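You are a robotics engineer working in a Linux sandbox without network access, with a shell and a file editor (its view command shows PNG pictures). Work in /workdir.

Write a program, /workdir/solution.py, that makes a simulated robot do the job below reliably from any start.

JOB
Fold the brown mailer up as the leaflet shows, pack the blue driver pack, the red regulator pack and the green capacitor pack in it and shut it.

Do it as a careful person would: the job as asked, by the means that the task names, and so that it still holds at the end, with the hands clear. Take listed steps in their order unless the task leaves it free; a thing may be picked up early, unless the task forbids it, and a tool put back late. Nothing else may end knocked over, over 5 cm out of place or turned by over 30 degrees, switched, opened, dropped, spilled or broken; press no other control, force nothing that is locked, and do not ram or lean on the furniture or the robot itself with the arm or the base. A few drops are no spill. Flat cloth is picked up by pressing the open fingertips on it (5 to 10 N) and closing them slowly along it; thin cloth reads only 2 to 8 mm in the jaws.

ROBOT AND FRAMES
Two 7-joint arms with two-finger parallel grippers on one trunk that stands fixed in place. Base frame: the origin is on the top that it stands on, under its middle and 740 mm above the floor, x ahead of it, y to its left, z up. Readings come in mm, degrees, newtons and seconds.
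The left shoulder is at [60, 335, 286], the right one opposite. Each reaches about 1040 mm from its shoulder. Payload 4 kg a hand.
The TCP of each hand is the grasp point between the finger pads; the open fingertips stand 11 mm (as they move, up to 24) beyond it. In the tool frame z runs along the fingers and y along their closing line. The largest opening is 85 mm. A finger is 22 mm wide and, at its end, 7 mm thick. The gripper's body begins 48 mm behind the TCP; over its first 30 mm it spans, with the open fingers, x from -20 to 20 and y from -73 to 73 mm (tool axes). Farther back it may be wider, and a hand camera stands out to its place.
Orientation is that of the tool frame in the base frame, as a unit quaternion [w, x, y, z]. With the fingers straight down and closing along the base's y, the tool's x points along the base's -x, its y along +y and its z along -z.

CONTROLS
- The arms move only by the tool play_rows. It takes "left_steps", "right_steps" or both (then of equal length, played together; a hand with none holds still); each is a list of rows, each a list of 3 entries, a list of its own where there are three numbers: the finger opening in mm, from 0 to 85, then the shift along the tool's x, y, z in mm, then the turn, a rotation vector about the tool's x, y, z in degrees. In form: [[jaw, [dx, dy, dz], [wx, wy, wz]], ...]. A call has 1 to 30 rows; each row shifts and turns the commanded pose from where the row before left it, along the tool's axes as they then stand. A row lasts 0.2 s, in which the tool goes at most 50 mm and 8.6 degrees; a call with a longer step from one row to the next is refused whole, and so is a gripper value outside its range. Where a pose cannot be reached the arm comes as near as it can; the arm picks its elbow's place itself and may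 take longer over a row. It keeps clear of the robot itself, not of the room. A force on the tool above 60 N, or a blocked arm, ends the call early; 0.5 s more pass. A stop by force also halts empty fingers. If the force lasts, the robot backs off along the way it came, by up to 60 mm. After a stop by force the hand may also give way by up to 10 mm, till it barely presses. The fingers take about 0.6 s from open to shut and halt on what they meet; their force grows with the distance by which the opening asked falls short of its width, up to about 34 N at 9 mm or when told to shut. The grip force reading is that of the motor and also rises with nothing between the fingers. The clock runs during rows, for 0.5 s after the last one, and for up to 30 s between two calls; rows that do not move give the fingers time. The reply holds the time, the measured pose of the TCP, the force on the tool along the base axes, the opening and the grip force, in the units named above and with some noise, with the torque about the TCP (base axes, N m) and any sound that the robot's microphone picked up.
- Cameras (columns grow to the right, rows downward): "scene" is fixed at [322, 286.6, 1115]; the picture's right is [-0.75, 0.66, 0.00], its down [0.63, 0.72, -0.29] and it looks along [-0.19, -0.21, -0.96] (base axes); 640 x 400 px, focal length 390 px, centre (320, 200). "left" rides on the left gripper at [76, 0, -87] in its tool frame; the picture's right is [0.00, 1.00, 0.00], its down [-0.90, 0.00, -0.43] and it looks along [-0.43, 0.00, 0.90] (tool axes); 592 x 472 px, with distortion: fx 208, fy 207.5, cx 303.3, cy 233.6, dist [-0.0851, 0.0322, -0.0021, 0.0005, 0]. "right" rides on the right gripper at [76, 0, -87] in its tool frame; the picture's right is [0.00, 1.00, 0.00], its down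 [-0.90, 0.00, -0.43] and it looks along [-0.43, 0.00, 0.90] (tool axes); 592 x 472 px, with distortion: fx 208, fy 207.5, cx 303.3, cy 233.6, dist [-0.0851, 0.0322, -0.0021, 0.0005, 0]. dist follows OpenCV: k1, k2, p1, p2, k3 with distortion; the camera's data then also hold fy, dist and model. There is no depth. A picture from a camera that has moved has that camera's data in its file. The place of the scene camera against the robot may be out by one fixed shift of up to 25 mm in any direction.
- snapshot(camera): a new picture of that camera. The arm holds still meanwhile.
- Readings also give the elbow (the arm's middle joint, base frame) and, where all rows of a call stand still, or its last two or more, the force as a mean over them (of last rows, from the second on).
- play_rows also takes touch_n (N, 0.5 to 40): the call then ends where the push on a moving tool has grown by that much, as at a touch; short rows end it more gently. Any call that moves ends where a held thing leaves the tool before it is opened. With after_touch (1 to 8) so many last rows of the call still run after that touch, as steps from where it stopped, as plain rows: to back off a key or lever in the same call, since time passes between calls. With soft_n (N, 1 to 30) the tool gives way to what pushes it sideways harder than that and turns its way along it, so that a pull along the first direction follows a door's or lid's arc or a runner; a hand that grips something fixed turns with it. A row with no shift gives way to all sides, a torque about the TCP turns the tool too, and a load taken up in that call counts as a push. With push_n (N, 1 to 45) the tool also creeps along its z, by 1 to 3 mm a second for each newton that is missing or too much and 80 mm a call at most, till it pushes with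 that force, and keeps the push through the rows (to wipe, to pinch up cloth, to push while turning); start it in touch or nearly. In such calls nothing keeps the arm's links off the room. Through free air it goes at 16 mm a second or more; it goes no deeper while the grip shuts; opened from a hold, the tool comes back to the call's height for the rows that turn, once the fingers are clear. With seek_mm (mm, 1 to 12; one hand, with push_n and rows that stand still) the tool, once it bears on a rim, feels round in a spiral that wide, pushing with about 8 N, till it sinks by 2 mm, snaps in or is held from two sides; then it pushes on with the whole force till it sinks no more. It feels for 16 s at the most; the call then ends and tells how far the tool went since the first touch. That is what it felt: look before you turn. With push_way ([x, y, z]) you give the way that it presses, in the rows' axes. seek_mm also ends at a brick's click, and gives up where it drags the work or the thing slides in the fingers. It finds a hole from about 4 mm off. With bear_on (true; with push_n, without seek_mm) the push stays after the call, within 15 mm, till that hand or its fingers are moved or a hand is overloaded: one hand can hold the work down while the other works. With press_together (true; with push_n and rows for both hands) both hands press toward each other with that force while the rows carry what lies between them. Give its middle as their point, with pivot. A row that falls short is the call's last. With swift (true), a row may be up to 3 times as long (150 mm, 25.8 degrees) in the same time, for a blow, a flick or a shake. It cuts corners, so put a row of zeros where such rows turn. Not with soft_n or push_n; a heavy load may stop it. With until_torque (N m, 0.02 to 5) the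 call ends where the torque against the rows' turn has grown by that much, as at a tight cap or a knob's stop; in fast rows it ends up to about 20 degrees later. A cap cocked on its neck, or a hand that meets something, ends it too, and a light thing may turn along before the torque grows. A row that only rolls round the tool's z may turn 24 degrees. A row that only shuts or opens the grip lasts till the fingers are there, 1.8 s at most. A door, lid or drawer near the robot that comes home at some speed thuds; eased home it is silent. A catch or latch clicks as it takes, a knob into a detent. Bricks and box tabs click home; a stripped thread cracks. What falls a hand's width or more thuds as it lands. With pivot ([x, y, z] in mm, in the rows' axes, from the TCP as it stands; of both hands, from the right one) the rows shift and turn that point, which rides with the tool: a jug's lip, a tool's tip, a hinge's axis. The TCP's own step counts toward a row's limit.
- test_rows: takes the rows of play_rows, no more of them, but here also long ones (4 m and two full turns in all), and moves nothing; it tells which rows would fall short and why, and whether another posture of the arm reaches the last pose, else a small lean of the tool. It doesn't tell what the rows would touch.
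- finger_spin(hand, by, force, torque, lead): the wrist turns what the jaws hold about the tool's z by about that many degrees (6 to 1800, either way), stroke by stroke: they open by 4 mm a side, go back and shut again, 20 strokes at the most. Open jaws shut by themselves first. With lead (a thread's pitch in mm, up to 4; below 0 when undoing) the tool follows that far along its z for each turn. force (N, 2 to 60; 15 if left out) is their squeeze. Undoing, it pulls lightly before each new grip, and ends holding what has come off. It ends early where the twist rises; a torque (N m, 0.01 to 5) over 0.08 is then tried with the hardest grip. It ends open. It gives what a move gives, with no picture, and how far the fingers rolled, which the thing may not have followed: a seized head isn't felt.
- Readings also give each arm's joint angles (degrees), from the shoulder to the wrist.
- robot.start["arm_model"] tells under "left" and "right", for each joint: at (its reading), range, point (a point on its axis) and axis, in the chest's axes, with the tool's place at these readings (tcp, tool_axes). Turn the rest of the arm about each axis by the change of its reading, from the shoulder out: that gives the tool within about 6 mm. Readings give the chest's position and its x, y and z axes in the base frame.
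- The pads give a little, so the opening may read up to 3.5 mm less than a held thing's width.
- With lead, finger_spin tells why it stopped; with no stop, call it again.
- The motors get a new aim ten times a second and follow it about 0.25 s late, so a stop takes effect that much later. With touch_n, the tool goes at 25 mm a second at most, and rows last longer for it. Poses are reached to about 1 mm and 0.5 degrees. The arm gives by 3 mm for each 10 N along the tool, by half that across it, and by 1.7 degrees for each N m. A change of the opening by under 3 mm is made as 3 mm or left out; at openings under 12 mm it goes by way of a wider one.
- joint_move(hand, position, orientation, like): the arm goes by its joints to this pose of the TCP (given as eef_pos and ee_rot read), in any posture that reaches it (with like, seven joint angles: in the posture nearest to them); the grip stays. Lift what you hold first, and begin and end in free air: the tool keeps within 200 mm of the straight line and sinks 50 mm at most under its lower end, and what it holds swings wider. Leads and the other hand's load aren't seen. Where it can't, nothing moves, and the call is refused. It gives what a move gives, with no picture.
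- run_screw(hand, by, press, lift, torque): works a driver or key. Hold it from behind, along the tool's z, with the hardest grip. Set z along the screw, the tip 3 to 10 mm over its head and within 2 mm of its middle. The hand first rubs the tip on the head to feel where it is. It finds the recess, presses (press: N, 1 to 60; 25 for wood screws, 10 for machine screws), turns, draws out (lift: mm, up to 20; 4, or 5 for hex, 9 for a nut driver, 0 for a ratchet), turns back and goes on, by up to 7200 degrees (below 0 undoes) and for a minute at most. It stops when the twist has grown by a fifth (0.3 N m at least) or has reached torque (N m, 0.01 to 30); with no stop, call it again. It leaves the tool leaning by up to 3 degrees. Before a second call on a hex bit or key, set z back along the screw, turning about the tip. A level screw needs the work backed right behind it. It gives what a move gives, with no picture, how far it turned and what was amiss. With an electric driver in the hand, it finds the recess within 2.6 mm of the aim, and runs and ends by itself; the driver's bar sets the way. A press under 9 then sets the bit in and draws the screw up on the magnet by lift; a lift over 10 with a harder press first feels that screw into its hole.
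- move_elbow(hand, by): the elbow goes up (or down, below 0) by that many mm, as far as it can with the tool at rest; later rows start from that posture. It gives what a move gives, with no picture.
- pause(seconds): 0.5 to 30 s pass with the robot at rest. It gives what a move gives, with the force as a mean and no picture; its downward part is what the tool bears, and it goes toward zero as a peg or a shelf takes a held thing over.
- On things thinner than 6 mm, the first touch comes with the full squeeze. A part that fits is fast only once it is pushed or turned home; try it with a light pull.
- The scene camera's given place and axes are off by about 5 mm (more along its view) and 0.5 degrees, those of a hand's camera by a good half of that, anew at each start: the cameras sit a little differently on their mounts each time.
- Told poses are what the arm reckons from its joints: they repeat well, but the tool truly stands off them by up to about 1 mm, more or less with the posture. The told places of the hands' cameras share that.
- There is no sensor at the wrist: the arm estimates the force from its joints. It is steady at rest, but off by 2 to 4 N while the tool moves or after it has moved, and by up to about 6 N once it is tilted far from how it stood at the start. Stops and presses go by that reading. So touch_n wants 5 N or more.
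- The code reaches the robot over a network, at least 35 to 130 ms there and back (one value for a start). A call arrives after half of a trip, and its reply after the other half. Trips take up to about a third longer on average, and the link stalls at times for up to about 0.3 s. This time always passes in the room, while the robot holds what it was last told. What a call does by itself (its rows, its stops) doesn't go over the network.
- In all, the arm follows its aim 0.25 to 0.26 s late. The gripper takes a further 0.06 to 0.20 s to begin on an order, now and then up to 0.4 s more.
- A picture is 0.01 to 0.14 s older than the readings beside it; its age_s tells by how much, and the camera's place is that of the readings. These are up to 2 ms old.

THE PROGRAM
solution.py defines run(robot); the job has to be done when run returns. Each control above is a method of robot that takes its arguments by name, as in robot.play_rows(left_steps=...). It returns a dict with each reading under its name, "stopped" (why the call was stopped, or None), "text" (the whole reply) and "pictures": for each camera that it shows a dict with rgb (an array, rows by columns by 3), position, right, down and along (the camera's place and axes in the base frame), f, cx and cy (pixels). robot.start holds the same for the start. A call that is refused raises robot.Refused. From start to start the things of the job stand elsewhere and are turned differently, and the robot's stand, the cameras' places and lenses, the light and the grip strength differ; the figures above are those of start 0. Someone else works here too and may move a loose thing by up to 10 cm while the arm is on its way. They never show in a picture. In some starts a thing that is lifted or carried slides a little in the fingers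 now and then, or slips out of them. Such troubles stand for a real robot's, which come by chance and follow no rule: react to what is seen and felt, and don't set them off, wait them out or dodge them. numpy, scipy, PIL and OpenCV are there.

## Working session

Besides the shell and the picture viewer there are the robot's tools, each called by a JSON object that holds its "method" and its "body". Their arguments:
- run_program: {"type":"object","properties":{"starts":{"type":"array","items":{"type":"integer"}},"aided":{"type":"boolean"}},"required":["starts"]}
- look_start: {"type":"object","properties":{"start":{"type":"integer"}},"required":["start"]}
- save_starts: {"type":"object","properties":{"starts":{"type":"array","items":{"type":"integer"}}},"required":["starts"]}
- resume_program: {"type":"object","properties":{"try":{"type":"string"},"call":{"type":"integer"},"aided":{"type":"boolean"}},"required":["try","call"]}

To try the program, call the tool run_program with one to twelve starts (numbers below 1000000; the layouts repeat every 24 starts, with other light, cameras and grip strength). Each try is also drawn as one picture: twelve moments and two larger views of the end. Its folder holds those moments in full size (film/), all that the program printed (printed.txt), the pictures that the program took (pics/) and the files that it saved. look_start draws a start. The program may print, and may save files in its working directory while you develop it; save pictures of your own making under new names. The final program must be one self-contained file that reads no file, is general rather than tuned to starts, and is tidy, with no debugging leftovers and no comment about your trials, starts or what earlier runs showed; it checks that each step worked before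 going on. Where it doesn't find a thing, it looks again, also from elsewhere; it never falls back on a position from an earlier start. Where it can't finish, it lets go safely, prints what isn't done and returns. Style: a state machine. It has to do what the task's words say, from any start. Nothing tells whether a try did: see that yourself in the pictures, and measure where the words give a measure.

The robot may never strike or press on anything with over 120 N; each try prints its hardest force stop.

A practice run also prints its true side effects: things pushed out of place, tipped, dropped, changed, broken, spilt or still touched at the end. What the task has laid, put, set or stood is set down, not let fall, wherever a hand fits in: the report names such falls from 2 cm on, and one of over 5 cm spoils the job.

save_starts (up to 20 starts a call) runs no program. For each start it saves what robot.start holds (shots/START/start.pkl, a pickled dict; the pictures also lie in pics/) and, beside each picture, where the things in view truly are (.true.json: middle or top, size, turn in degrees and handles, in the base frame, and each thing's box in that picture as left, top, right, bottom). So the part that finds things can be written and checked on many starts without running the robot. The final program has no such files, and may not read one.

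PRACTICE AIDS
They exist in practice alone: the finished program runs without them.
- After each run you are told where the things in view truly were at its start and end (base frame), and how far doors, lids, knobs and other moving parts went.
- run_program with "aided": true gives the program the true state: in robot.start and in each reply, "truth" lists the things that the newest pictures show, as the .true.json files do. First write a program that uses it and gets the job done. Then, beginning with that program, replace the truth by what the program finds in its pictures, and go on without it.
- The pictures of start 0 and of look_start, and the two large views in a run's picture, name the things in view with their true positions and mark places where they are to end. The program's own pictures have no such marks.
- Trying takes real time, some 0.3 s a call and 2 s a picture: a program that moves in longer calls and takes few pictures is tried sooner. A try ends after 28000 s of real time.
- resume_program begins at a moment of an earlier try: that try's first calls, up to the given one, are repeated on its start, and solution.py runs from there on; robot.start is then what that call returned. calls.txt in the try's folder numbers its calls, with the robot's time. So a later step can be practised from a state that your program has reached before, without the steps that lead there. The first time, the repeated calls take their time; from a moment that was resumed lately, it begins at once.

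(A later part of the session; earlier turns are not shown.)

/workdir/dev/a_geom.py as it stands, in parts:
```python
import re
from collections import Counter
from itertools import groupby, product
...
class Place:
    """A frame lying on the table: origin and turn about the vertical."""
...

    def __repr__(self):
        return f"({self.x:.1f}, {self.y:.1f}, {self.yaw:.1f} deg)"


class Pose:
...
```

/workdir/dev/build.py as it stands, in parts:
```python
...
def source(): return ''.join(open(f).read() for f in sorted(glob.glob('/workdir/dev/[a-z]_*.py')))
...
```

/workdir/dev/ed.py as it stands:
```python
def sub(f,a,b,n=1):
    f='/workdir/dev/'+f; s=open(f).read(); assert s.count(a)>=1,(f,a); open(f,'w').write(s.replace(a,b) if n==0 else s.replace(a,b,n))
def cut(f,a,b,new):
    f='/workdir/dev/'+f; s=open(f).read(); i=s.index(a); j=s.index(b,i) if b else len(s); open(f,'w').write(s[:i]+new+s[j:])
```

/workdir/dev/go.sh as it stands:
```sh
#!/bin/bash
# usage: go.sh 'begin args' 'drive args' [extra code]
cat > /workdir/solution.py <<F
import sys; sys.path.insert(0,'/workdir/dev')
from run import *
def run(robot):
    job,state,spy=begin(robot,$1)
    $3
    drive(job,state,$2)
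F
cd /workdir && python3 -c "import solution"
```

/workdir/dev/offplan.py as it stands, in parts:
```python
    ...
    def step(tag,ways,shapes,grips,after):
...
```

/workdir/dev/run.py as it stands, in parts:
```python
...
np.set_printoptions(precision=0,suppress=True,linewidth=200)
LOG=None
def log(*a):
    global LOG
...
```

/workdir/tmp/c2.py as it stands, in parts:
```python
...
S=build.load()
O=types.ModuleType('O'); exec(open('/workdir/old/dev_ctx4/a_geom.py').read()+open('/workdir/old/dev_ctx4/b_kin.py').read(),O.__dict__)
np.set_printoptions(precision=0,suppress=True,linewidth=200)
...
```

```bash
cd /workdir; cat dev/b_kin.py dev/e_vision.py; cat dev/build.py
```

```text
# ---------------------------------------------------------------- arm model

SWIVELS = np.float32([0, -15, 15, -30, 30])
HAND_BALLS = np.float32([(0, 0, -250, 48), (0, 0, -200, 48), (0, 0, -155, 46), (-12, 0, -105, 46), (65, 0, -160, 42),
                         (72, 0, -105, 34), (0, 40, -65, 30), (0, -40, -65, 30), (0, 0, -30, 28), (0, 0, 8, 15)])
ARM_BALLS = np.float32([*[55] * 4, *[50] * 4, *HAND_BALLS[:, 3]])


def bearing(y, x):
    return np.degrees(np.arctan2(y, x))


def unwound(angles, period):
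    """Angles along the last axis with their jumps by whole periods taken out."""
    jumps = np.rint(np.diff(angles, prepend=angles[..., :1]) / period)
    return angles - period * np.cumsum(jumps, -1)


class Arm:
    """Shoulder-elbow-wrist model of one arm, for choosing among ways to do a step."""

    def __init__(self, hand, start):
        model = start["arm_model"][hand]
        points = np.array(model["point"]) + np.array(start["chest position"])
        tcp = np.array(model["tcp"]) + np.array(start["chest position"])
        self.hand, self.refused = hand, []
        self.shoulder = np.float32([points[0][0], points[0][1], points[1][2]])
        self.upper, self.fore, self.tool = (float(np.linalg.norm(b - a)) for a, b in
                                            ((points[1], points[3]), (points[3], points[5]), (points[5], tcp)))
        self.limits = [float(high) for _, high in model["range"]]
        self.mirror = -float(np.sign(model["axis"][0][2]))
        x, y, _ = np.array(model["tool_axes"]) @ (points[5] - points[3])
        self.roll_zero = 90.0 * round((model["at"][6] * self.mirror - bearing(y, -x)) / 90.0 + 2 * (model["at"][5] < 0))

    def follow(self, at, axes):
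        """For m paths of n poses each: the least slack to the joints' limits (degrees) with the best
        swivel of the elbow, and the joint angles, elbows and wrists along the way."""
        at, axes = np.float32(at), np.float32(axes)
        wrist = at - self.tool * axes[..., 2]
        reach = np.sqrt(dot(wrist - self.shoulder, wrist - self.shoulder))
        along = (wrist - self.shoulder) / reach[..., None]
        left = np.stack([-along[..., 1], along[..., 0], 0 * reach], -1) / np.hypot(along[..., :1], along[..., 1:2])
        up = np.cross(along, left)
        first, second = (np.arccos(np.clip((a ** 2 + reach ** 2 - b ** 2) / (2 * a * reach), -1, 1))
                         for a, b in ((self.upper, self.fore), (self.fore, self.upper)))
        bend, c, s = np.degrees(first + second), np.cos(second), np.sin(second)
        rise, sway = cos(SWIVELS)[:, None, None], sin(SWIVELS)[:, None, None]
        x, y, z = ([dot(axes[..., i], way) for way in (along, up, left)] for i in range(3))
        fore_x, fore_y, fore_z = (c * t[0] - s * (rise * t[1] + sway * t[2]) for t in (x, y, z))
        plain = bearing(rise * z[2] - sway * z[1], -c * (rise * z[1] + sway * z[2]) - s * z[0])
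        roll = unwound(plain, 180)
        roll -= 180 * np.sign(roll[..., :1]) * (np.abs(roll[..., :1]) > 125)
        flips = np.rint((roll - plain) / 180)
        pitch = np.degrees(np.arccos(np.clip(fore_z, -1, 1)))
        spin = unwound(wrap(bearing(fore_y, -fore_x) + self.roll_zero + 180 * flips), 360)
        slack = np.minimum.reduce([self.limits[4] - np.abs(roll), self.limits[5] - pitch, self.limits[6] - np.abs(spin),
                                   75 - np.abs(np.diff(roll, prepend=roll[..., :1]))]).min(2)
        slack = np.minimum(slack, np.minimum(2 * (self.limits[3] - bend), bend - 10).min(1)) - np.abs(SWIVELS)[:, None] / 4
        best = np.minimum(slack, 25).argmax(0)
        pick = best, np.arange(len(at))
        out = rise[best] * up + sway[best] * left
        upper = np.cos(first)[..., None] * along + np.sin(first)[..., None] * out
        joints = np.stack([*self.shoulder_joints(upper, np.cross(out, along)), bend, self.mirror * roll[pick],
                           pitch[pick] * (1 - 2 * (flips[pick] % 2)), self.mirror * spin[pick]], -1)
        return slack[pick], joints, self.shoulder + self.upper * upper, wrist

    def shoulder_joints(self, upper, hinge):
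        """The first three joint angles, from the directions of the upper arm and of the elbow's axis."""
        across = upper[..., 0] * hinge[..., 1] - upper[..., 1] * hinge[..., 0]
        sign = np.where(across < 0, -1, 1)
        return (-self.mirror * bearing(sign * upper[..., 1], sign * upper[..., 0]),
                sign * np.degrees(np.arccos(np.clip(upper[..., 2], -1, 1))),
                self.mirror * bearing(sign * hinge[..., 2], sign * across))

    def sag(self, pose, elbow):
        """How far the elbow has sunk below the swivels that are planned with."""
        along = unit(pose.at - self.tool * pose.axes[:, 2] - self.shoulder)
        out = np.cross(along, np.cross(elbow - self.shoulder, along))
        return float(np.linalg.norm(out) * np.hypot(*along[:2]) * cos(25) - out[2])

    def balls(self, at, axes, elbow, wrist):
        """Centres of the balls (radii in ARM_BALLS) that cover the arm and its hand."""
        upper = [self.shoulder + share * (elbow - self.shoulder) for share in (0.4, 0.6, 0.8, 1.0)]
        fore = [elbow + share * (wrist - elbow) for share in (0.25, 0.5, 0.75, 1.0)]
        hand = at[..., None, :] + HAND_BALLS[:, :3] @ np.swapaxes(axes, -1, -2)
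        return np.concatenate([np.stack(upper + fore, -2), hand], -2, dtype=np.float32)


def postures(joints):
    """This posture, its twin with the shoulder turned half round, and one with the elbow straight up;
    first the one that leaves the shoulder most room on the way down."""
    first, second, third = joints[:3]
    twin, level = [wrap(first + 180), -second, wrap(third + 180)], [first - third, second, 0]
    order = [twin, level, joints[:3]] if second < 0 and abs(third) > 40 else [joints[:3], level, twin]
    return [np.concatenate([shoulder, joints[3:]]) for shoulder in order]


def sampled(path):
    """Places and axes along a path, at fairly even steps and at its lowest and most leaning."""
    poses, dense = path[:1], spread(path[0], [p.moved() for p in path[1:]], 110.0, 20.0)
    marked = [min(dense, key=lambda p: p.at[2]), max(dense, key=lambda p: p.axes[2, 2]), dense[-1]]
    for pose in dense:
        if pose in marked or np.linalg.norm(pose.at - poses[-1].at) / 40 + angle_between(pose, poses[-1]) / 12 > 1:
            poses.append(pose)
    return np.array([p.at for p in poses]), np.array([p.axes for p in poses])


def gap(centres, radii, other_centres, other_radii):
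    """Least distance between two sets of balls, over the last two axes of each."""
    apart = np.sqrt(sum((centres[..., :, None, i] - other_centres[..., None, :, i]) ** 2 for i in range(3)))
    return (apart - radii[:, None] - other_radii).min((-1, -2))


# ---------------------------------------------------------------- seeing

MOUNT_DOUBT = vec(2.5, 2.5, 2.5, 0.3, 0.3, 0.3)
POST_BALLS = np.array([(0, 0, z, 55 if z < 100 else 32) for z in range(20, 700, 30)]
                      + [(60, 330 * side, z, 52) for side in (1, -1) for z in range(20, 330, 40)], float)


def gripper_balls(pose, laden):
    """Balls (x, y, z, radius) that cover a hand's fingers, and its load."""
    fingers = [(0, side * (pose.jaw / 2 + y), tip_reach(pose.jaw) - z, radius)
               for side in (1, -1) for y, z, radius in ((4, 9, 16), (5, 23, 17), (12, 41, 24))]
    balls = np.array(fingers + [(0, y, -65, 31) for y in range(-56, 57, 28)] + [(0, 0, 12, 56)] * laden)
    return np.column_stack([pose.at + balls[:, :3] @ pose.axes.T, balls[:, 3]])


def ramp(values, start, end):
    return np.clip((values - start) / (end - start), 0, 1)


def tints(rgb):
    """Red and blue against green, on a scale that shade does not change."""
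    logs = np.log(np.float32(rgb) + 6)
    return logs[..., ::2] - logs[..., 1:2]


# How much a pixel looks like each thing, by its red and blue tints against the table's.
LIKENESS = {
    "table": lambda r, b: ramp(np.hypot(r, b), 0.15, 0.07),
    "floor": lambda r, b: ramp(b - r, -0.12, -0.04) * ramp(b, 0.08, 0.15),
    "card": lambda r, b: ramp(r, 0.08, 0.32) * ramp(b, 0.12, 0.0),
    "pack": lambda r, b: ramp(np.hypot(r, b), 0.05, 0.2) * ramp(np.hypot(r - 0.39, b + 0.09), 0.05, 0.2),
    "red": lambda r, b: ramp(r, 0.35, 0.65) * ramp(b, -0.1, 0.0),
    "green": lambda r, b: ramp(r + b, -0.08, -0.28) * ramp(r, 0.15, 0.0),
    "pale green": lambda r, b: ramp(r, 0.2, 0.08) * ramp(r + b, 0.25, 0.1),
    "blue": lambda r, b: ramp(b - r, 0.1, 0.3) * ramp(b, 0.15, 0.3),
}


class Camera:
    """What the survey finds out about a hand's camera: how it sits off its given place, and the table's tints."""

    def __init__(self):
        self.mount, self.table = np.zeros(6), None

    def balance(self, views):
        red, blue = np.vstack([view.tints[view.clear] for view in views]).T
        green = (red < -0.1) & (red + blue < -0.28)
        self.table = np.float32([np.median(red[green]), np.median(blue[green])])


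class View:
    """One picture, halved if it is taken from close by; what the balls (x, y, z, radius) hide is left out."""

    def __init__(self, picture, camera, balls):
        scale = 0.5 if picture["position"][2] < 290 else 1.0
        rgb = cv2.resize(np.float32(picture["rgb"]), None, fx=scale, fy=scale, interpolation=cv2.INTER_AREA)
        self.camera, self.images, self.dimmest = camera, {"rgb": rgb}, 20 * scale
        self.tints = cv2.GaussianBlur(tints(rgb), (3, 3), 0.6)
        self.given = np.array(picture["position"], float), np.array([picture[k] for k in ("right", "down", "along")], float)
        self.focal, self.centre = scale * vec(picture["f"], picture["fy"]), scale * (vec(picture["cx"], picture["cy"]) + 0.5) - 0.5
        self.dist = np.array(picture["dist"], float)
        rows, columns = self.tints.shape[:2]
        pixels = np.stack(np.meshgrid(np.arange(1.5, columns, 4), np.arange(1.5, rows, 4)), -1)
        rays = cv2.undistortPoints(((pixels - self.centre) / self.focal).reshape(-1, 1, 2), np.eye(3), self.dist)[:, 0]
        rays = np.column_stack([rays, np.ones(len(rays))])
        centres = (balls[:, :3] - self.given[0]) @ self.given[1].T
        ahead = np.maximum(rays / np.linalg.norm(rays, axis=1, keepdims=True) @ centres.T, 0)
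        clear = (dot(centres, centres) - ahead ** 2 > balls[:, 3] ** 2).all(1)
        self.clear = clear.reshape(pixels.shape[:2]).repeat(4, 0).repeat(4, 1)[:rows, :columns]

    def frame(self):
        (origin, axes), mount = self.given, self.camera.mount
        return origin + mount[:3] @ axes, cv2.Rodrigues(np.radians(mount[3:]))[0] @ axes

    def project(self, points):
        origin, axes = self.frame()
        x, y, z = np.moveaxis((points - origin.astype(points.dtype)) @ axes.T.astype(points.dtype), -1, 0)
        x, y = (np.clip(t / np.maximum(z, 1), -2.5, 2.5) for t in (x, y))
        (k1, k2, p1, p2, k3), square = self.dist.tolist(), x * x + y * y
        scale = 1 + square * (k1 + square * (k2 + square * k3)) + 2 * (p1 * y + p2 * x)
        return np.stack([x * scale + p2 * square, y * scale + p1 * square], -1) * self.focal + self.centre

    def image(self, kind):
        """The picture, or its likeness to a kind of thing; that is not a number where the view is hidden."""
        if kind not in self.images:
            likeness = LIKENESS[kind](*np.moveaxis(self.tints - self.camera.table, -1, 0))
            self.images[kind] = np.float32(np.where(self.clear & (self.images["rgb"][..., 1] > self.dimmest), likeness, np.nan))
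        return self.images[kind]

    def sample(self, kind, pixels):
        flat = np.float32(pixels).reshape(-1, 2)
        padded = np.pad(flat, ((0, 1000 - len(flat) % 1000), (0, 0))).reshape(-1, 1000, 2)
        values = cv2.remap(self.image(kind), padded, None, cv2.INTER_LINEAR, borderValue=np.nan)
        return values.reshape(-1, *values.shape[2:])[:len(flat)].reshape(*pixels.shape[:-1], *values.shape[2:])


def seen_as(kind, views, points):
    """For each view, how much the points look like that kind of thing."""
    return np.array([view.sample(kind, view.project(np.float32(points))) for view in views])


def mean_seen(values, axis, unseen=0.0):
    known = np.isfinite(values)
    return (np.where(known, values, 0).sum(axis) + 0.2 * unseen) / (known.sum(axis) + 0.2)


class Body:
    """A thing folded from flat panels, with points along all their edges. `colour` tells it from other things
    and `kind` from its background; `core` are points that lie on it however it is turned."""

    def __init__(self, panels, kind, colour, core, step):
        self.panels, self.kind, self.colour, self.core, self.step = panels, kind, colour, np.array(core, float), step
        self.sheet, rows = np.full((700, 700), 255, np.uint8), []
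        for index, (_, _, _, outline) in enumerate(panels.values()):
            corners = np.array(outline, float)
            cv2.fillPoly(self.sheet, [np.int32(np.rint(corners[:, ::-1])) + 350], index)
            sense = np.sign(cv2.contourArea(np.float32(corners), oriented=True))
            for a, b in zip(corners, np.roll(corners, -1, 0)):
                count, out = round(np.linalg.norm(b - a) / step), sense * np.cross(unit([*(b - a), 0]), EZ)
                rows += [[index, *(a + (i + 0.5) / count * (b - a)), CARD / 2, *out] for i in range(count)]
        rows = np.array(rows)
        self.panel, self.points, self.out = rows[:, 0].astype(int), rows[:, 1:4], rows[:, 4:]


class Figure:
    """A body at a place and with its creases at given angles."""

    def __init__(self, body, place, angles):
        self.body, self.place, self.angles = body, place, angles
        axes, shifts = zip(*panel_frames(angles, body.panels).values())
        self.axes, self.shifts = place.axes @ np.array(axes), place.to_base(shifts)
        self.points = np.einsum("nij,nj->ni", self.axes[body.panel], body.points) + self.shifts[body.panel]
        self.out = np.einsum("nij,nj->ni", self.axes[body.panel], body.out)
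        self.normals = self.axes[body.panel, :, 2]

    def cast(self, origin, points):
        """The distance from `origin` to the first panel on the way to each point, and that panel's number."""
        rays = (points - origin) / np.linalg.norm(points - origin, axis=1, keepdims=True) @ self.axes
        start = (origin - self.shifts)[:, None] @ self.axes
        depth = (CARD / 2 - start[..., 2]) / np.where(np.abs(rays[..., 2]) > 1e-6, rays[..., 2], 1e-6)
        i, j = (np.clip(start[..., k] + depth * rays[..., k] + 350.5, 0, 699).astype(int) for k in (0, 1))
        depth[self.body.sheet[i, j] != np.arange(len(depth))[:, None]] = np.inf
        return depth.min(0), depth.argmin(0)

    def cover(self, view):
        """The pixels within the figure that look like it, less those that do not."""
        mask = np.zeros(view.clear.shape, np.uint8)
        for pixels in np.split(view.project(self.points), np.flatnonzero(np.diff(self.body.panel)) + 1):
            cv2.fillPoly(mask, [np.int32(8 * pixels)], 1, shift=3)
        return np.nansum(2 * view.image(self.body.kind)[mask > 0] - 1)

    def score(self, views, reach=1.5):
        """How well the pictures bear the figure out: what speaks for it less what speaks against."""
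        return sum(Edges(self, view, reach).score() + 0.03 * self.cover(view) for view in views)

    def support(self, views):
        """The share of its outline that the pictures show where it should be, and how much of it is in sight."""
        edges = [Edges(self, view, 2.0) for view in views]
        found = np.concatenate([e.strength[e.outline] for e in edges])
        return (found > 0.3).sum() / (len(found) + 1e-9), len(found)

    def borne_out(self, views, share):
        found, count = self.support(views)
        return found >= share and count >= 25

    def colourful(self, views):
        """Whether its colour shows on it."""
        points = (self.points - 2 * self.body.step * self.out)[self.points[:, 2] >= self.points[:, 2].max() - 0.1]
        return mean_seen(seen_as(self.body.colour, views, points), None) > 0.15


class Edges:
    """The edges of a figure that one view should show, each matched with the likeliest edge in the
    picture within `reach` pixels. Edges between two of its own panels count less than its outline."""

    def __init__(self, figure, view, reach):
        origin, self.view = view.frame()[0], view
        far = np.linalg.norm(figure.points - origin, axis=1)
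        sight = (figure.points - origin) / far[:, None]
        facing = dot(figure.normals, sight)
        across = figure.out * np.abs(facing)[:, None] - figure.normals * (dot(figure.out, sight) * np.sign(facing))[:, None]
        across /= np.linalg.norm(across, axis=1, keepdims=True) + 1e-9
        rim = across * (CARD / 2 * np.abs(dot(figure.normals, across)))[:, None]
        beyond, neighbour = figure.cast(origin, figure.points + rim + across * (2 * far / view.focal[0])[:, None])
        rim = np.where(np.isinf(beyond)[:, None], rim, -CARD / 2 * np.sign(facing)[:, None] * figure.normals)
        kept = np.flatnonzero((figure.cast(origin, figure.points - 1.5 * figure.out)[1] == figure.body.panel) & (beyond > far - 10)
                              & ((beyond > far + 10) | (np.abs(dot(figure.axes[neighbour, :, 2], figure.normals)) < 0.8)))
        points = figure.points[kept] + rim[kept]
        pixels = view.project(points)
        along = view.project(points + np.cross(figure.normals, figure.out)[kept]) - pixels
        ways = along[:, ::-1] * (1, -1) / (np.linalg.norm(along, axis=1, keepdims=True) + 1e-9)
        ways *= np.sign(((view.project(points + across[kept]) - pixels) * ways).sum(1, keepdims=True))
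        offsets = np.arange(-reach - 2, reach + 2.1, 0.5)
        lines = pixels[:, None] + offsets[:, None] * ways[:, None]
        like = view.sample(figure.body.kind, lines)
        seen = np.isfinite(like).all(1)
        like, rgb, outline = like[seen], view.sample("rgb", lines[seen]), np.isinf(beyond[kept[seen]])
        step = rgb[:, 4:-2] - rgb[:, 2:-4]
        contrast = np.sqrt(dot(step, step)) / (rgb[:, 3:-3].mean(2) + 40)
        if figure.body is MAILER:
            redness = rgb[outline, :, 0] - rgb[outline, :, 1]
            contrast[outline] = (redness[:, 1:-5] - redness[:, 5:-1]) / 70
        likely = np.where(outline[:, None], ramp(like[:, :-6] - like[:, 6:], 0, 0.6), like[:, :-6])
        response = contrast * likely
        peak = 1 + (response[:, 1:-1] * (1 - 0.5 * (offsets[4:-4] / reach) ** 2)).argmax(1)
        low, mid, high = (contrast[np.arange(len(peak)), peak + k] for k in (-1, 0, 1))
        self.offset = offsets[peak + 3] + 0.5 * np.clip((high - low) / np.maximum(2 * (2 * mid - low - high), 1e-3), -1, 1)
        self.strength = ramp(mid, 0.03, 0.18) * likely[np.arange(len(peak)), peak]
        self.index, self.rim, self.ways, self.outline = kept[seen], rim[kept[seen]], ways[seen], outline
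        self.pixels = pixels[seen] + self.offset[:, None] * self.ways
        self.reach, self.worth = reach, np.where(outline, 1.0, 0.4)

    def score(self):
        return self.worth @ (self.strength * (1 - 0.3 * (self.offset / self.reach) ** 2) - 0.4)

    def misses(self, figure):
        return ((self.view.project(figure.points[self.index] + self.rim) - self.pixels) * self.ways).sum(1)


def fitted(figure, views, doubts, cameras=(), reaches=(6, 4, 3, 2, 2), place_doubt=10.0):
    """Moves a figure onto the edges in the pictures. `doubts` says by how many degrees each of the creases that
    may change could be off; the mounts of `cameras` are fitted along with it."""
    def figure_of(values):
        for camera, mount in zip(cameras, values[3 + len(doubts):].reshape(-1, 6)):
            camera.mount = mount
        return Figure(figure.body, Place(*values[:3]), {**figure.angles, **dict(zip(doubts, values[3:]))})

    def misses(values):
        moved = figure_of(values)
        return np.concatenate([e.misses(moved) for e in edges])

    values = start = np.concatenate([[figure.place.x, figure.place.y, figure.place.yaw],
                                     [figure.angles[name] for name in doubts], *[camera.mount for camera in cameras]])
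    doubt = np.concatenate([place_doubt * vec(1, 1, 0.6), list(doubts.values()), *[MOUNT_DOUBT for _ in cameras]])
    for reach in reaches:
        moved = figure_of(values)
        edges = [Edges(moved, view, reach) for view in views]
        miss, trust = misses(values), np.concatenate([e.strength * e.worth ** 2 for e in edges])
        slopes = np.column_stack([(misses(values + step) - miss) / 0.05 for step in 0.05 * np.eye(len(values))])
        change = np.zeros(len(values))
        for _ in range(4):
            weighted = slopes.T * trust / (1 + ((miss + slopes @ change) / (0.35 * reach)) ** 2)
            change = -np.linalg.solve(weighted @ slopes + np.diag(doubt ** -2), weighted @ miss + (values - start) / doubt ** 2)
        values = values + change
    return figure_of(values)


def located(figure, views, centres, turns):
    """The figure at the best of these centres and turns, fitted to the pictures."""
    body, local = figure.body, Figure(figure.body, Place(0, 0, 0), figure.angles)
    inside, outside = local.points - 2 * body.step * local.out, local.points + 3 * body.step * local.out
    outside = outside[cKDTree(np.vstack([local.points, inside])[:, :2]).query(outside[:, :2])[0] > 2.8 * body.step]
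    inside, outside = (points[::len(points) // 70 + 1] for points in (inside, outside))
    centres = centres[np.argsort(-mean_seen(seen_as(body.colour, views, centres[:, None] + body.core), (0, 2)))[:250]]
    sites = Sites([(x, y, yaw) for x, y, _ in centres for yaw in turns])
    worth = (mean_seen(mean_seen(seen_as(body.colour, views, sites.points(inside)), 0, 0.3), 1)
             - 0.6 * mean_seen(mean_seen(seen_as(body.kind, views, sites.points(outside)), 0, 0.3), 1))
    figures = []
    for _ in range(5):
        row = sites.rows[worth.argmax()]
        figures.append(fitted(Figure(body, Place(*row), figure.angles), views, {}, reaches=(8, 6, 4, 3, 2)))
        worth[(np.abs(sites.rows[:, :2] - row[:2]).max(1) < 25) & (np.abs(wrap(sites.rows[:, 2] - row[2])) < 25)] = -1
    return max(figures, key=lambda found: found.score(views, 2.0))


def loose_creases(angles):
    """The creases that have been bent and are not held square by a rolled side wall."""
    rolled = [side for side in (1, -1) if angles["inner", side] == 90]
    held = [*product(("front ear", "back ear", *SIDE_PANELS), rolled), *["front"] * (len(rolled) == 2)]
    return [name for name, angle in angles.items() if angle != 0 and name not in held]


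def squared(angles):
    """The angles with those that a rolled side wall fixes set square."""
    rolled = [side for side in (1, -1) if angles["outer", side] > 80 and sum(angles[name, side] for name in SIDE_PANELS) > 255]
    return {**angles, **dict.fromkeys(product(("front ear", "back ear", *SIDE_PANELS), rolled), 90.0)}


def unfolded(figure, views, outcomes):
    """The mailer after a step. Each outcome is a guess at the creases that the step bends, the first being the
    hoped one; they are tried over their whole range, though leaving the hope takes some evidence."""
    def bent(trial, angles):
        return Figure(MAILER, trial.place, {**trial.angles, **angles})

    def worth(trial, reach):
        doubt = sum(min(abs(trial.angles[name] - angle) / 5, 5) for name, angle in outcomes[0].items())
        return trial.score(views, reach) - doubt + 5 * min(trial.points[:, 2].min() + 3, 0)

    figures = []
    for outcome in outcomes:
        trial = fitted(bent(figure, outcome), views, {}, reaches=(6, 4), place_doubt=1.0)
        loose = loose_creases({**trial.angles, **{name: angle or 1 for name, angle in outcome.items()}})
        for name in 2 * [name for name in outcome if name in loose and name[0] not in SIDE_PANELS]:
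            trial = max((bent(trial, {name: angle}) for angle in range(-40, 126, 5)), key=lambda t: worth(t, 3.0))
        doubts = {name: 8.0 if name in outcome else 3.0 for name in loose}
        figures.append(fitted(trial, views, doubts, reaches=(4, 3, 2, 2)))
    return max(figures, key=lambda trial: worth(trial, 1.5))


MAILER = Body(PANELS, "card", "card", [(r * cos(a), r * sin(a), CARD) for a in range(0, 360, 30) for r in (50, 115)], 7)
STANCES = {"flat": [0, 1, 2], "on edge": [0, 2, 1], "on end": [1, 2, 0]}
CARTONS = {(name, stance): Body(carton_panels(size[order]), "pack", name,
                                [(12 * cos(a), 12 * sin(a), 22) for a in range(0, 360, 90)], 4)
           for name, size in PACKS.items() for stance, order in STANCES.items()}


def pack_figure(name, place, stance="flat"):
    return Figure(CARTONS[name, stance], place, dict.fromkeys(CARTONS[name, stance].panels, 90.0))
import glob,sys,types
def source(): return ''.join(open(f).read() for f in sorted(glob.glob('/workdir/dev/[a-z]_*.py')))
def load():
    m=types.ModuleType('S'); open('/tmp/S_built.py','w').write(source()); exec(compile(source(),'/tmp/S_built.py','exec'),m.__dict__); return m
if __name__=='__main__': open('/workdir/solution.py','w').write(source())
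```

```bash
cd /workdir; python3 - <<'E'
import sys; sys.path.insert(0,'dev')
from ed import *
sub('a_geom.py','''
    def __repr__(self):
        return f"({self.x:.1f}, {self.y:.1f}, {self.yaw:.1f} deg)"
''','')
sub('run.py','''LOG=None
''','''S.Place.__repr__=lambda s:f"({s.x:.1f}, {s.y:.1f}, {s.yaw:.1f} deg)"
LOG=None
''')
sub('a_geom.py','import re\n','''"""Folds the brown mailer, packs the three packs in it and shuts it.

A model of the card, with an angle for each crease, is fitted to the hand cameras' pictures before and after each
step. The steps' hand paths are given in the mailer's own frame; a planner picks the hand for each and slides the
mailer to where both arms can do it. `Job`, at the end of the file, is the state machine. Units: mm, degrees, N, s.
"""

import re
''')
E
cat > dev/lint.py <<'E'
import ast,sys,re,collections; sys.path.insert(0,'/workdir/dev')
import build
src=build.source(); t=ast.parse(src)
loads=collections.Counter()
for n in ast.walk(t):
    if isinstance(n,ast.Name) and isinstance(n.ctx,ast.Load): loads[n.id]+=1
    if isinstance(n,ast.Attribute) and isinstance(n.ctx,ast.Load): loads[n.attr]+=1
    if isinstance(n,ast.Constant) and isinstance(n.value,str): loads[n.value]+=1
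for n in ast.walk(t):
    if isinstance(n,(ast.FunctionDef,ast.ClassDef)) and not loads[n.name] and not n.name.startswith('__'): print('unused def',n.name,n.lineno)
    if isinstance(n,ast.Attribute) and isinstance(n.ctx,ast.Store) and not loads[n.attr]: print('unused attr',n.attr,n.lineno)
    if isinstance(n,(ast.Import,ast.ImportFrom)):
        for a in n.names:
            if not loads[(a.asname or a.name)]: print('unused import',a.name)
    if isinstance(n,ast.FunctionDef):
        L={x.id for x in ast.walk(n) if isinstance(x,ast.Name) and isinstance(x.ctx,ast.Load)}
        for x in ast.walk(n):
            if isinstance(x,ast.Name) and isinstance(x.ctx,ast.Store) and x.id not in L and x.id!='_': print('unused local',n.name,x.id,x.lineno)
        for a in n.args.args:
            if a.arg not in L and a.arg not in('self','cls'): print('unused arg',n.name,a.arg)
for n in t.body:
    if isinstance(n,ast.Assign):
        for x in ast.walk(n):
            if isinstance(x,ast.Name) and isinstance(x.ctx,ast.Store) and not loads[x.id] and x.id!='_': print('unused const',x.id)
print('long lines',[(i+1,len(l)) for i,l in enumerate(src.split('\n')) if len(l)>130], 'lines',src.count('\n'))
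print([l.strip() for l in src.split('\n') if '#' in l and '-----' not in l])
E
python3 dev/lint.py; dev/go.sh "" ""
```

```text
unused const WALL_TOP
unused const INNER_WALL
unused const SIDE_END
unused const LID
unused const FLAP
long lines [(535, 131), (661, 131), (868, 131), (1141, 132), (1930, 137)] lines 2228
['# Its frame: origin under the middle of the bottom, x along the length, y toward the lid.', "# How much a pixel looks like each thing, by its red and blue tints against the table's.", '# -- looking', '# -- holding the mailer', '# -- packs']
```

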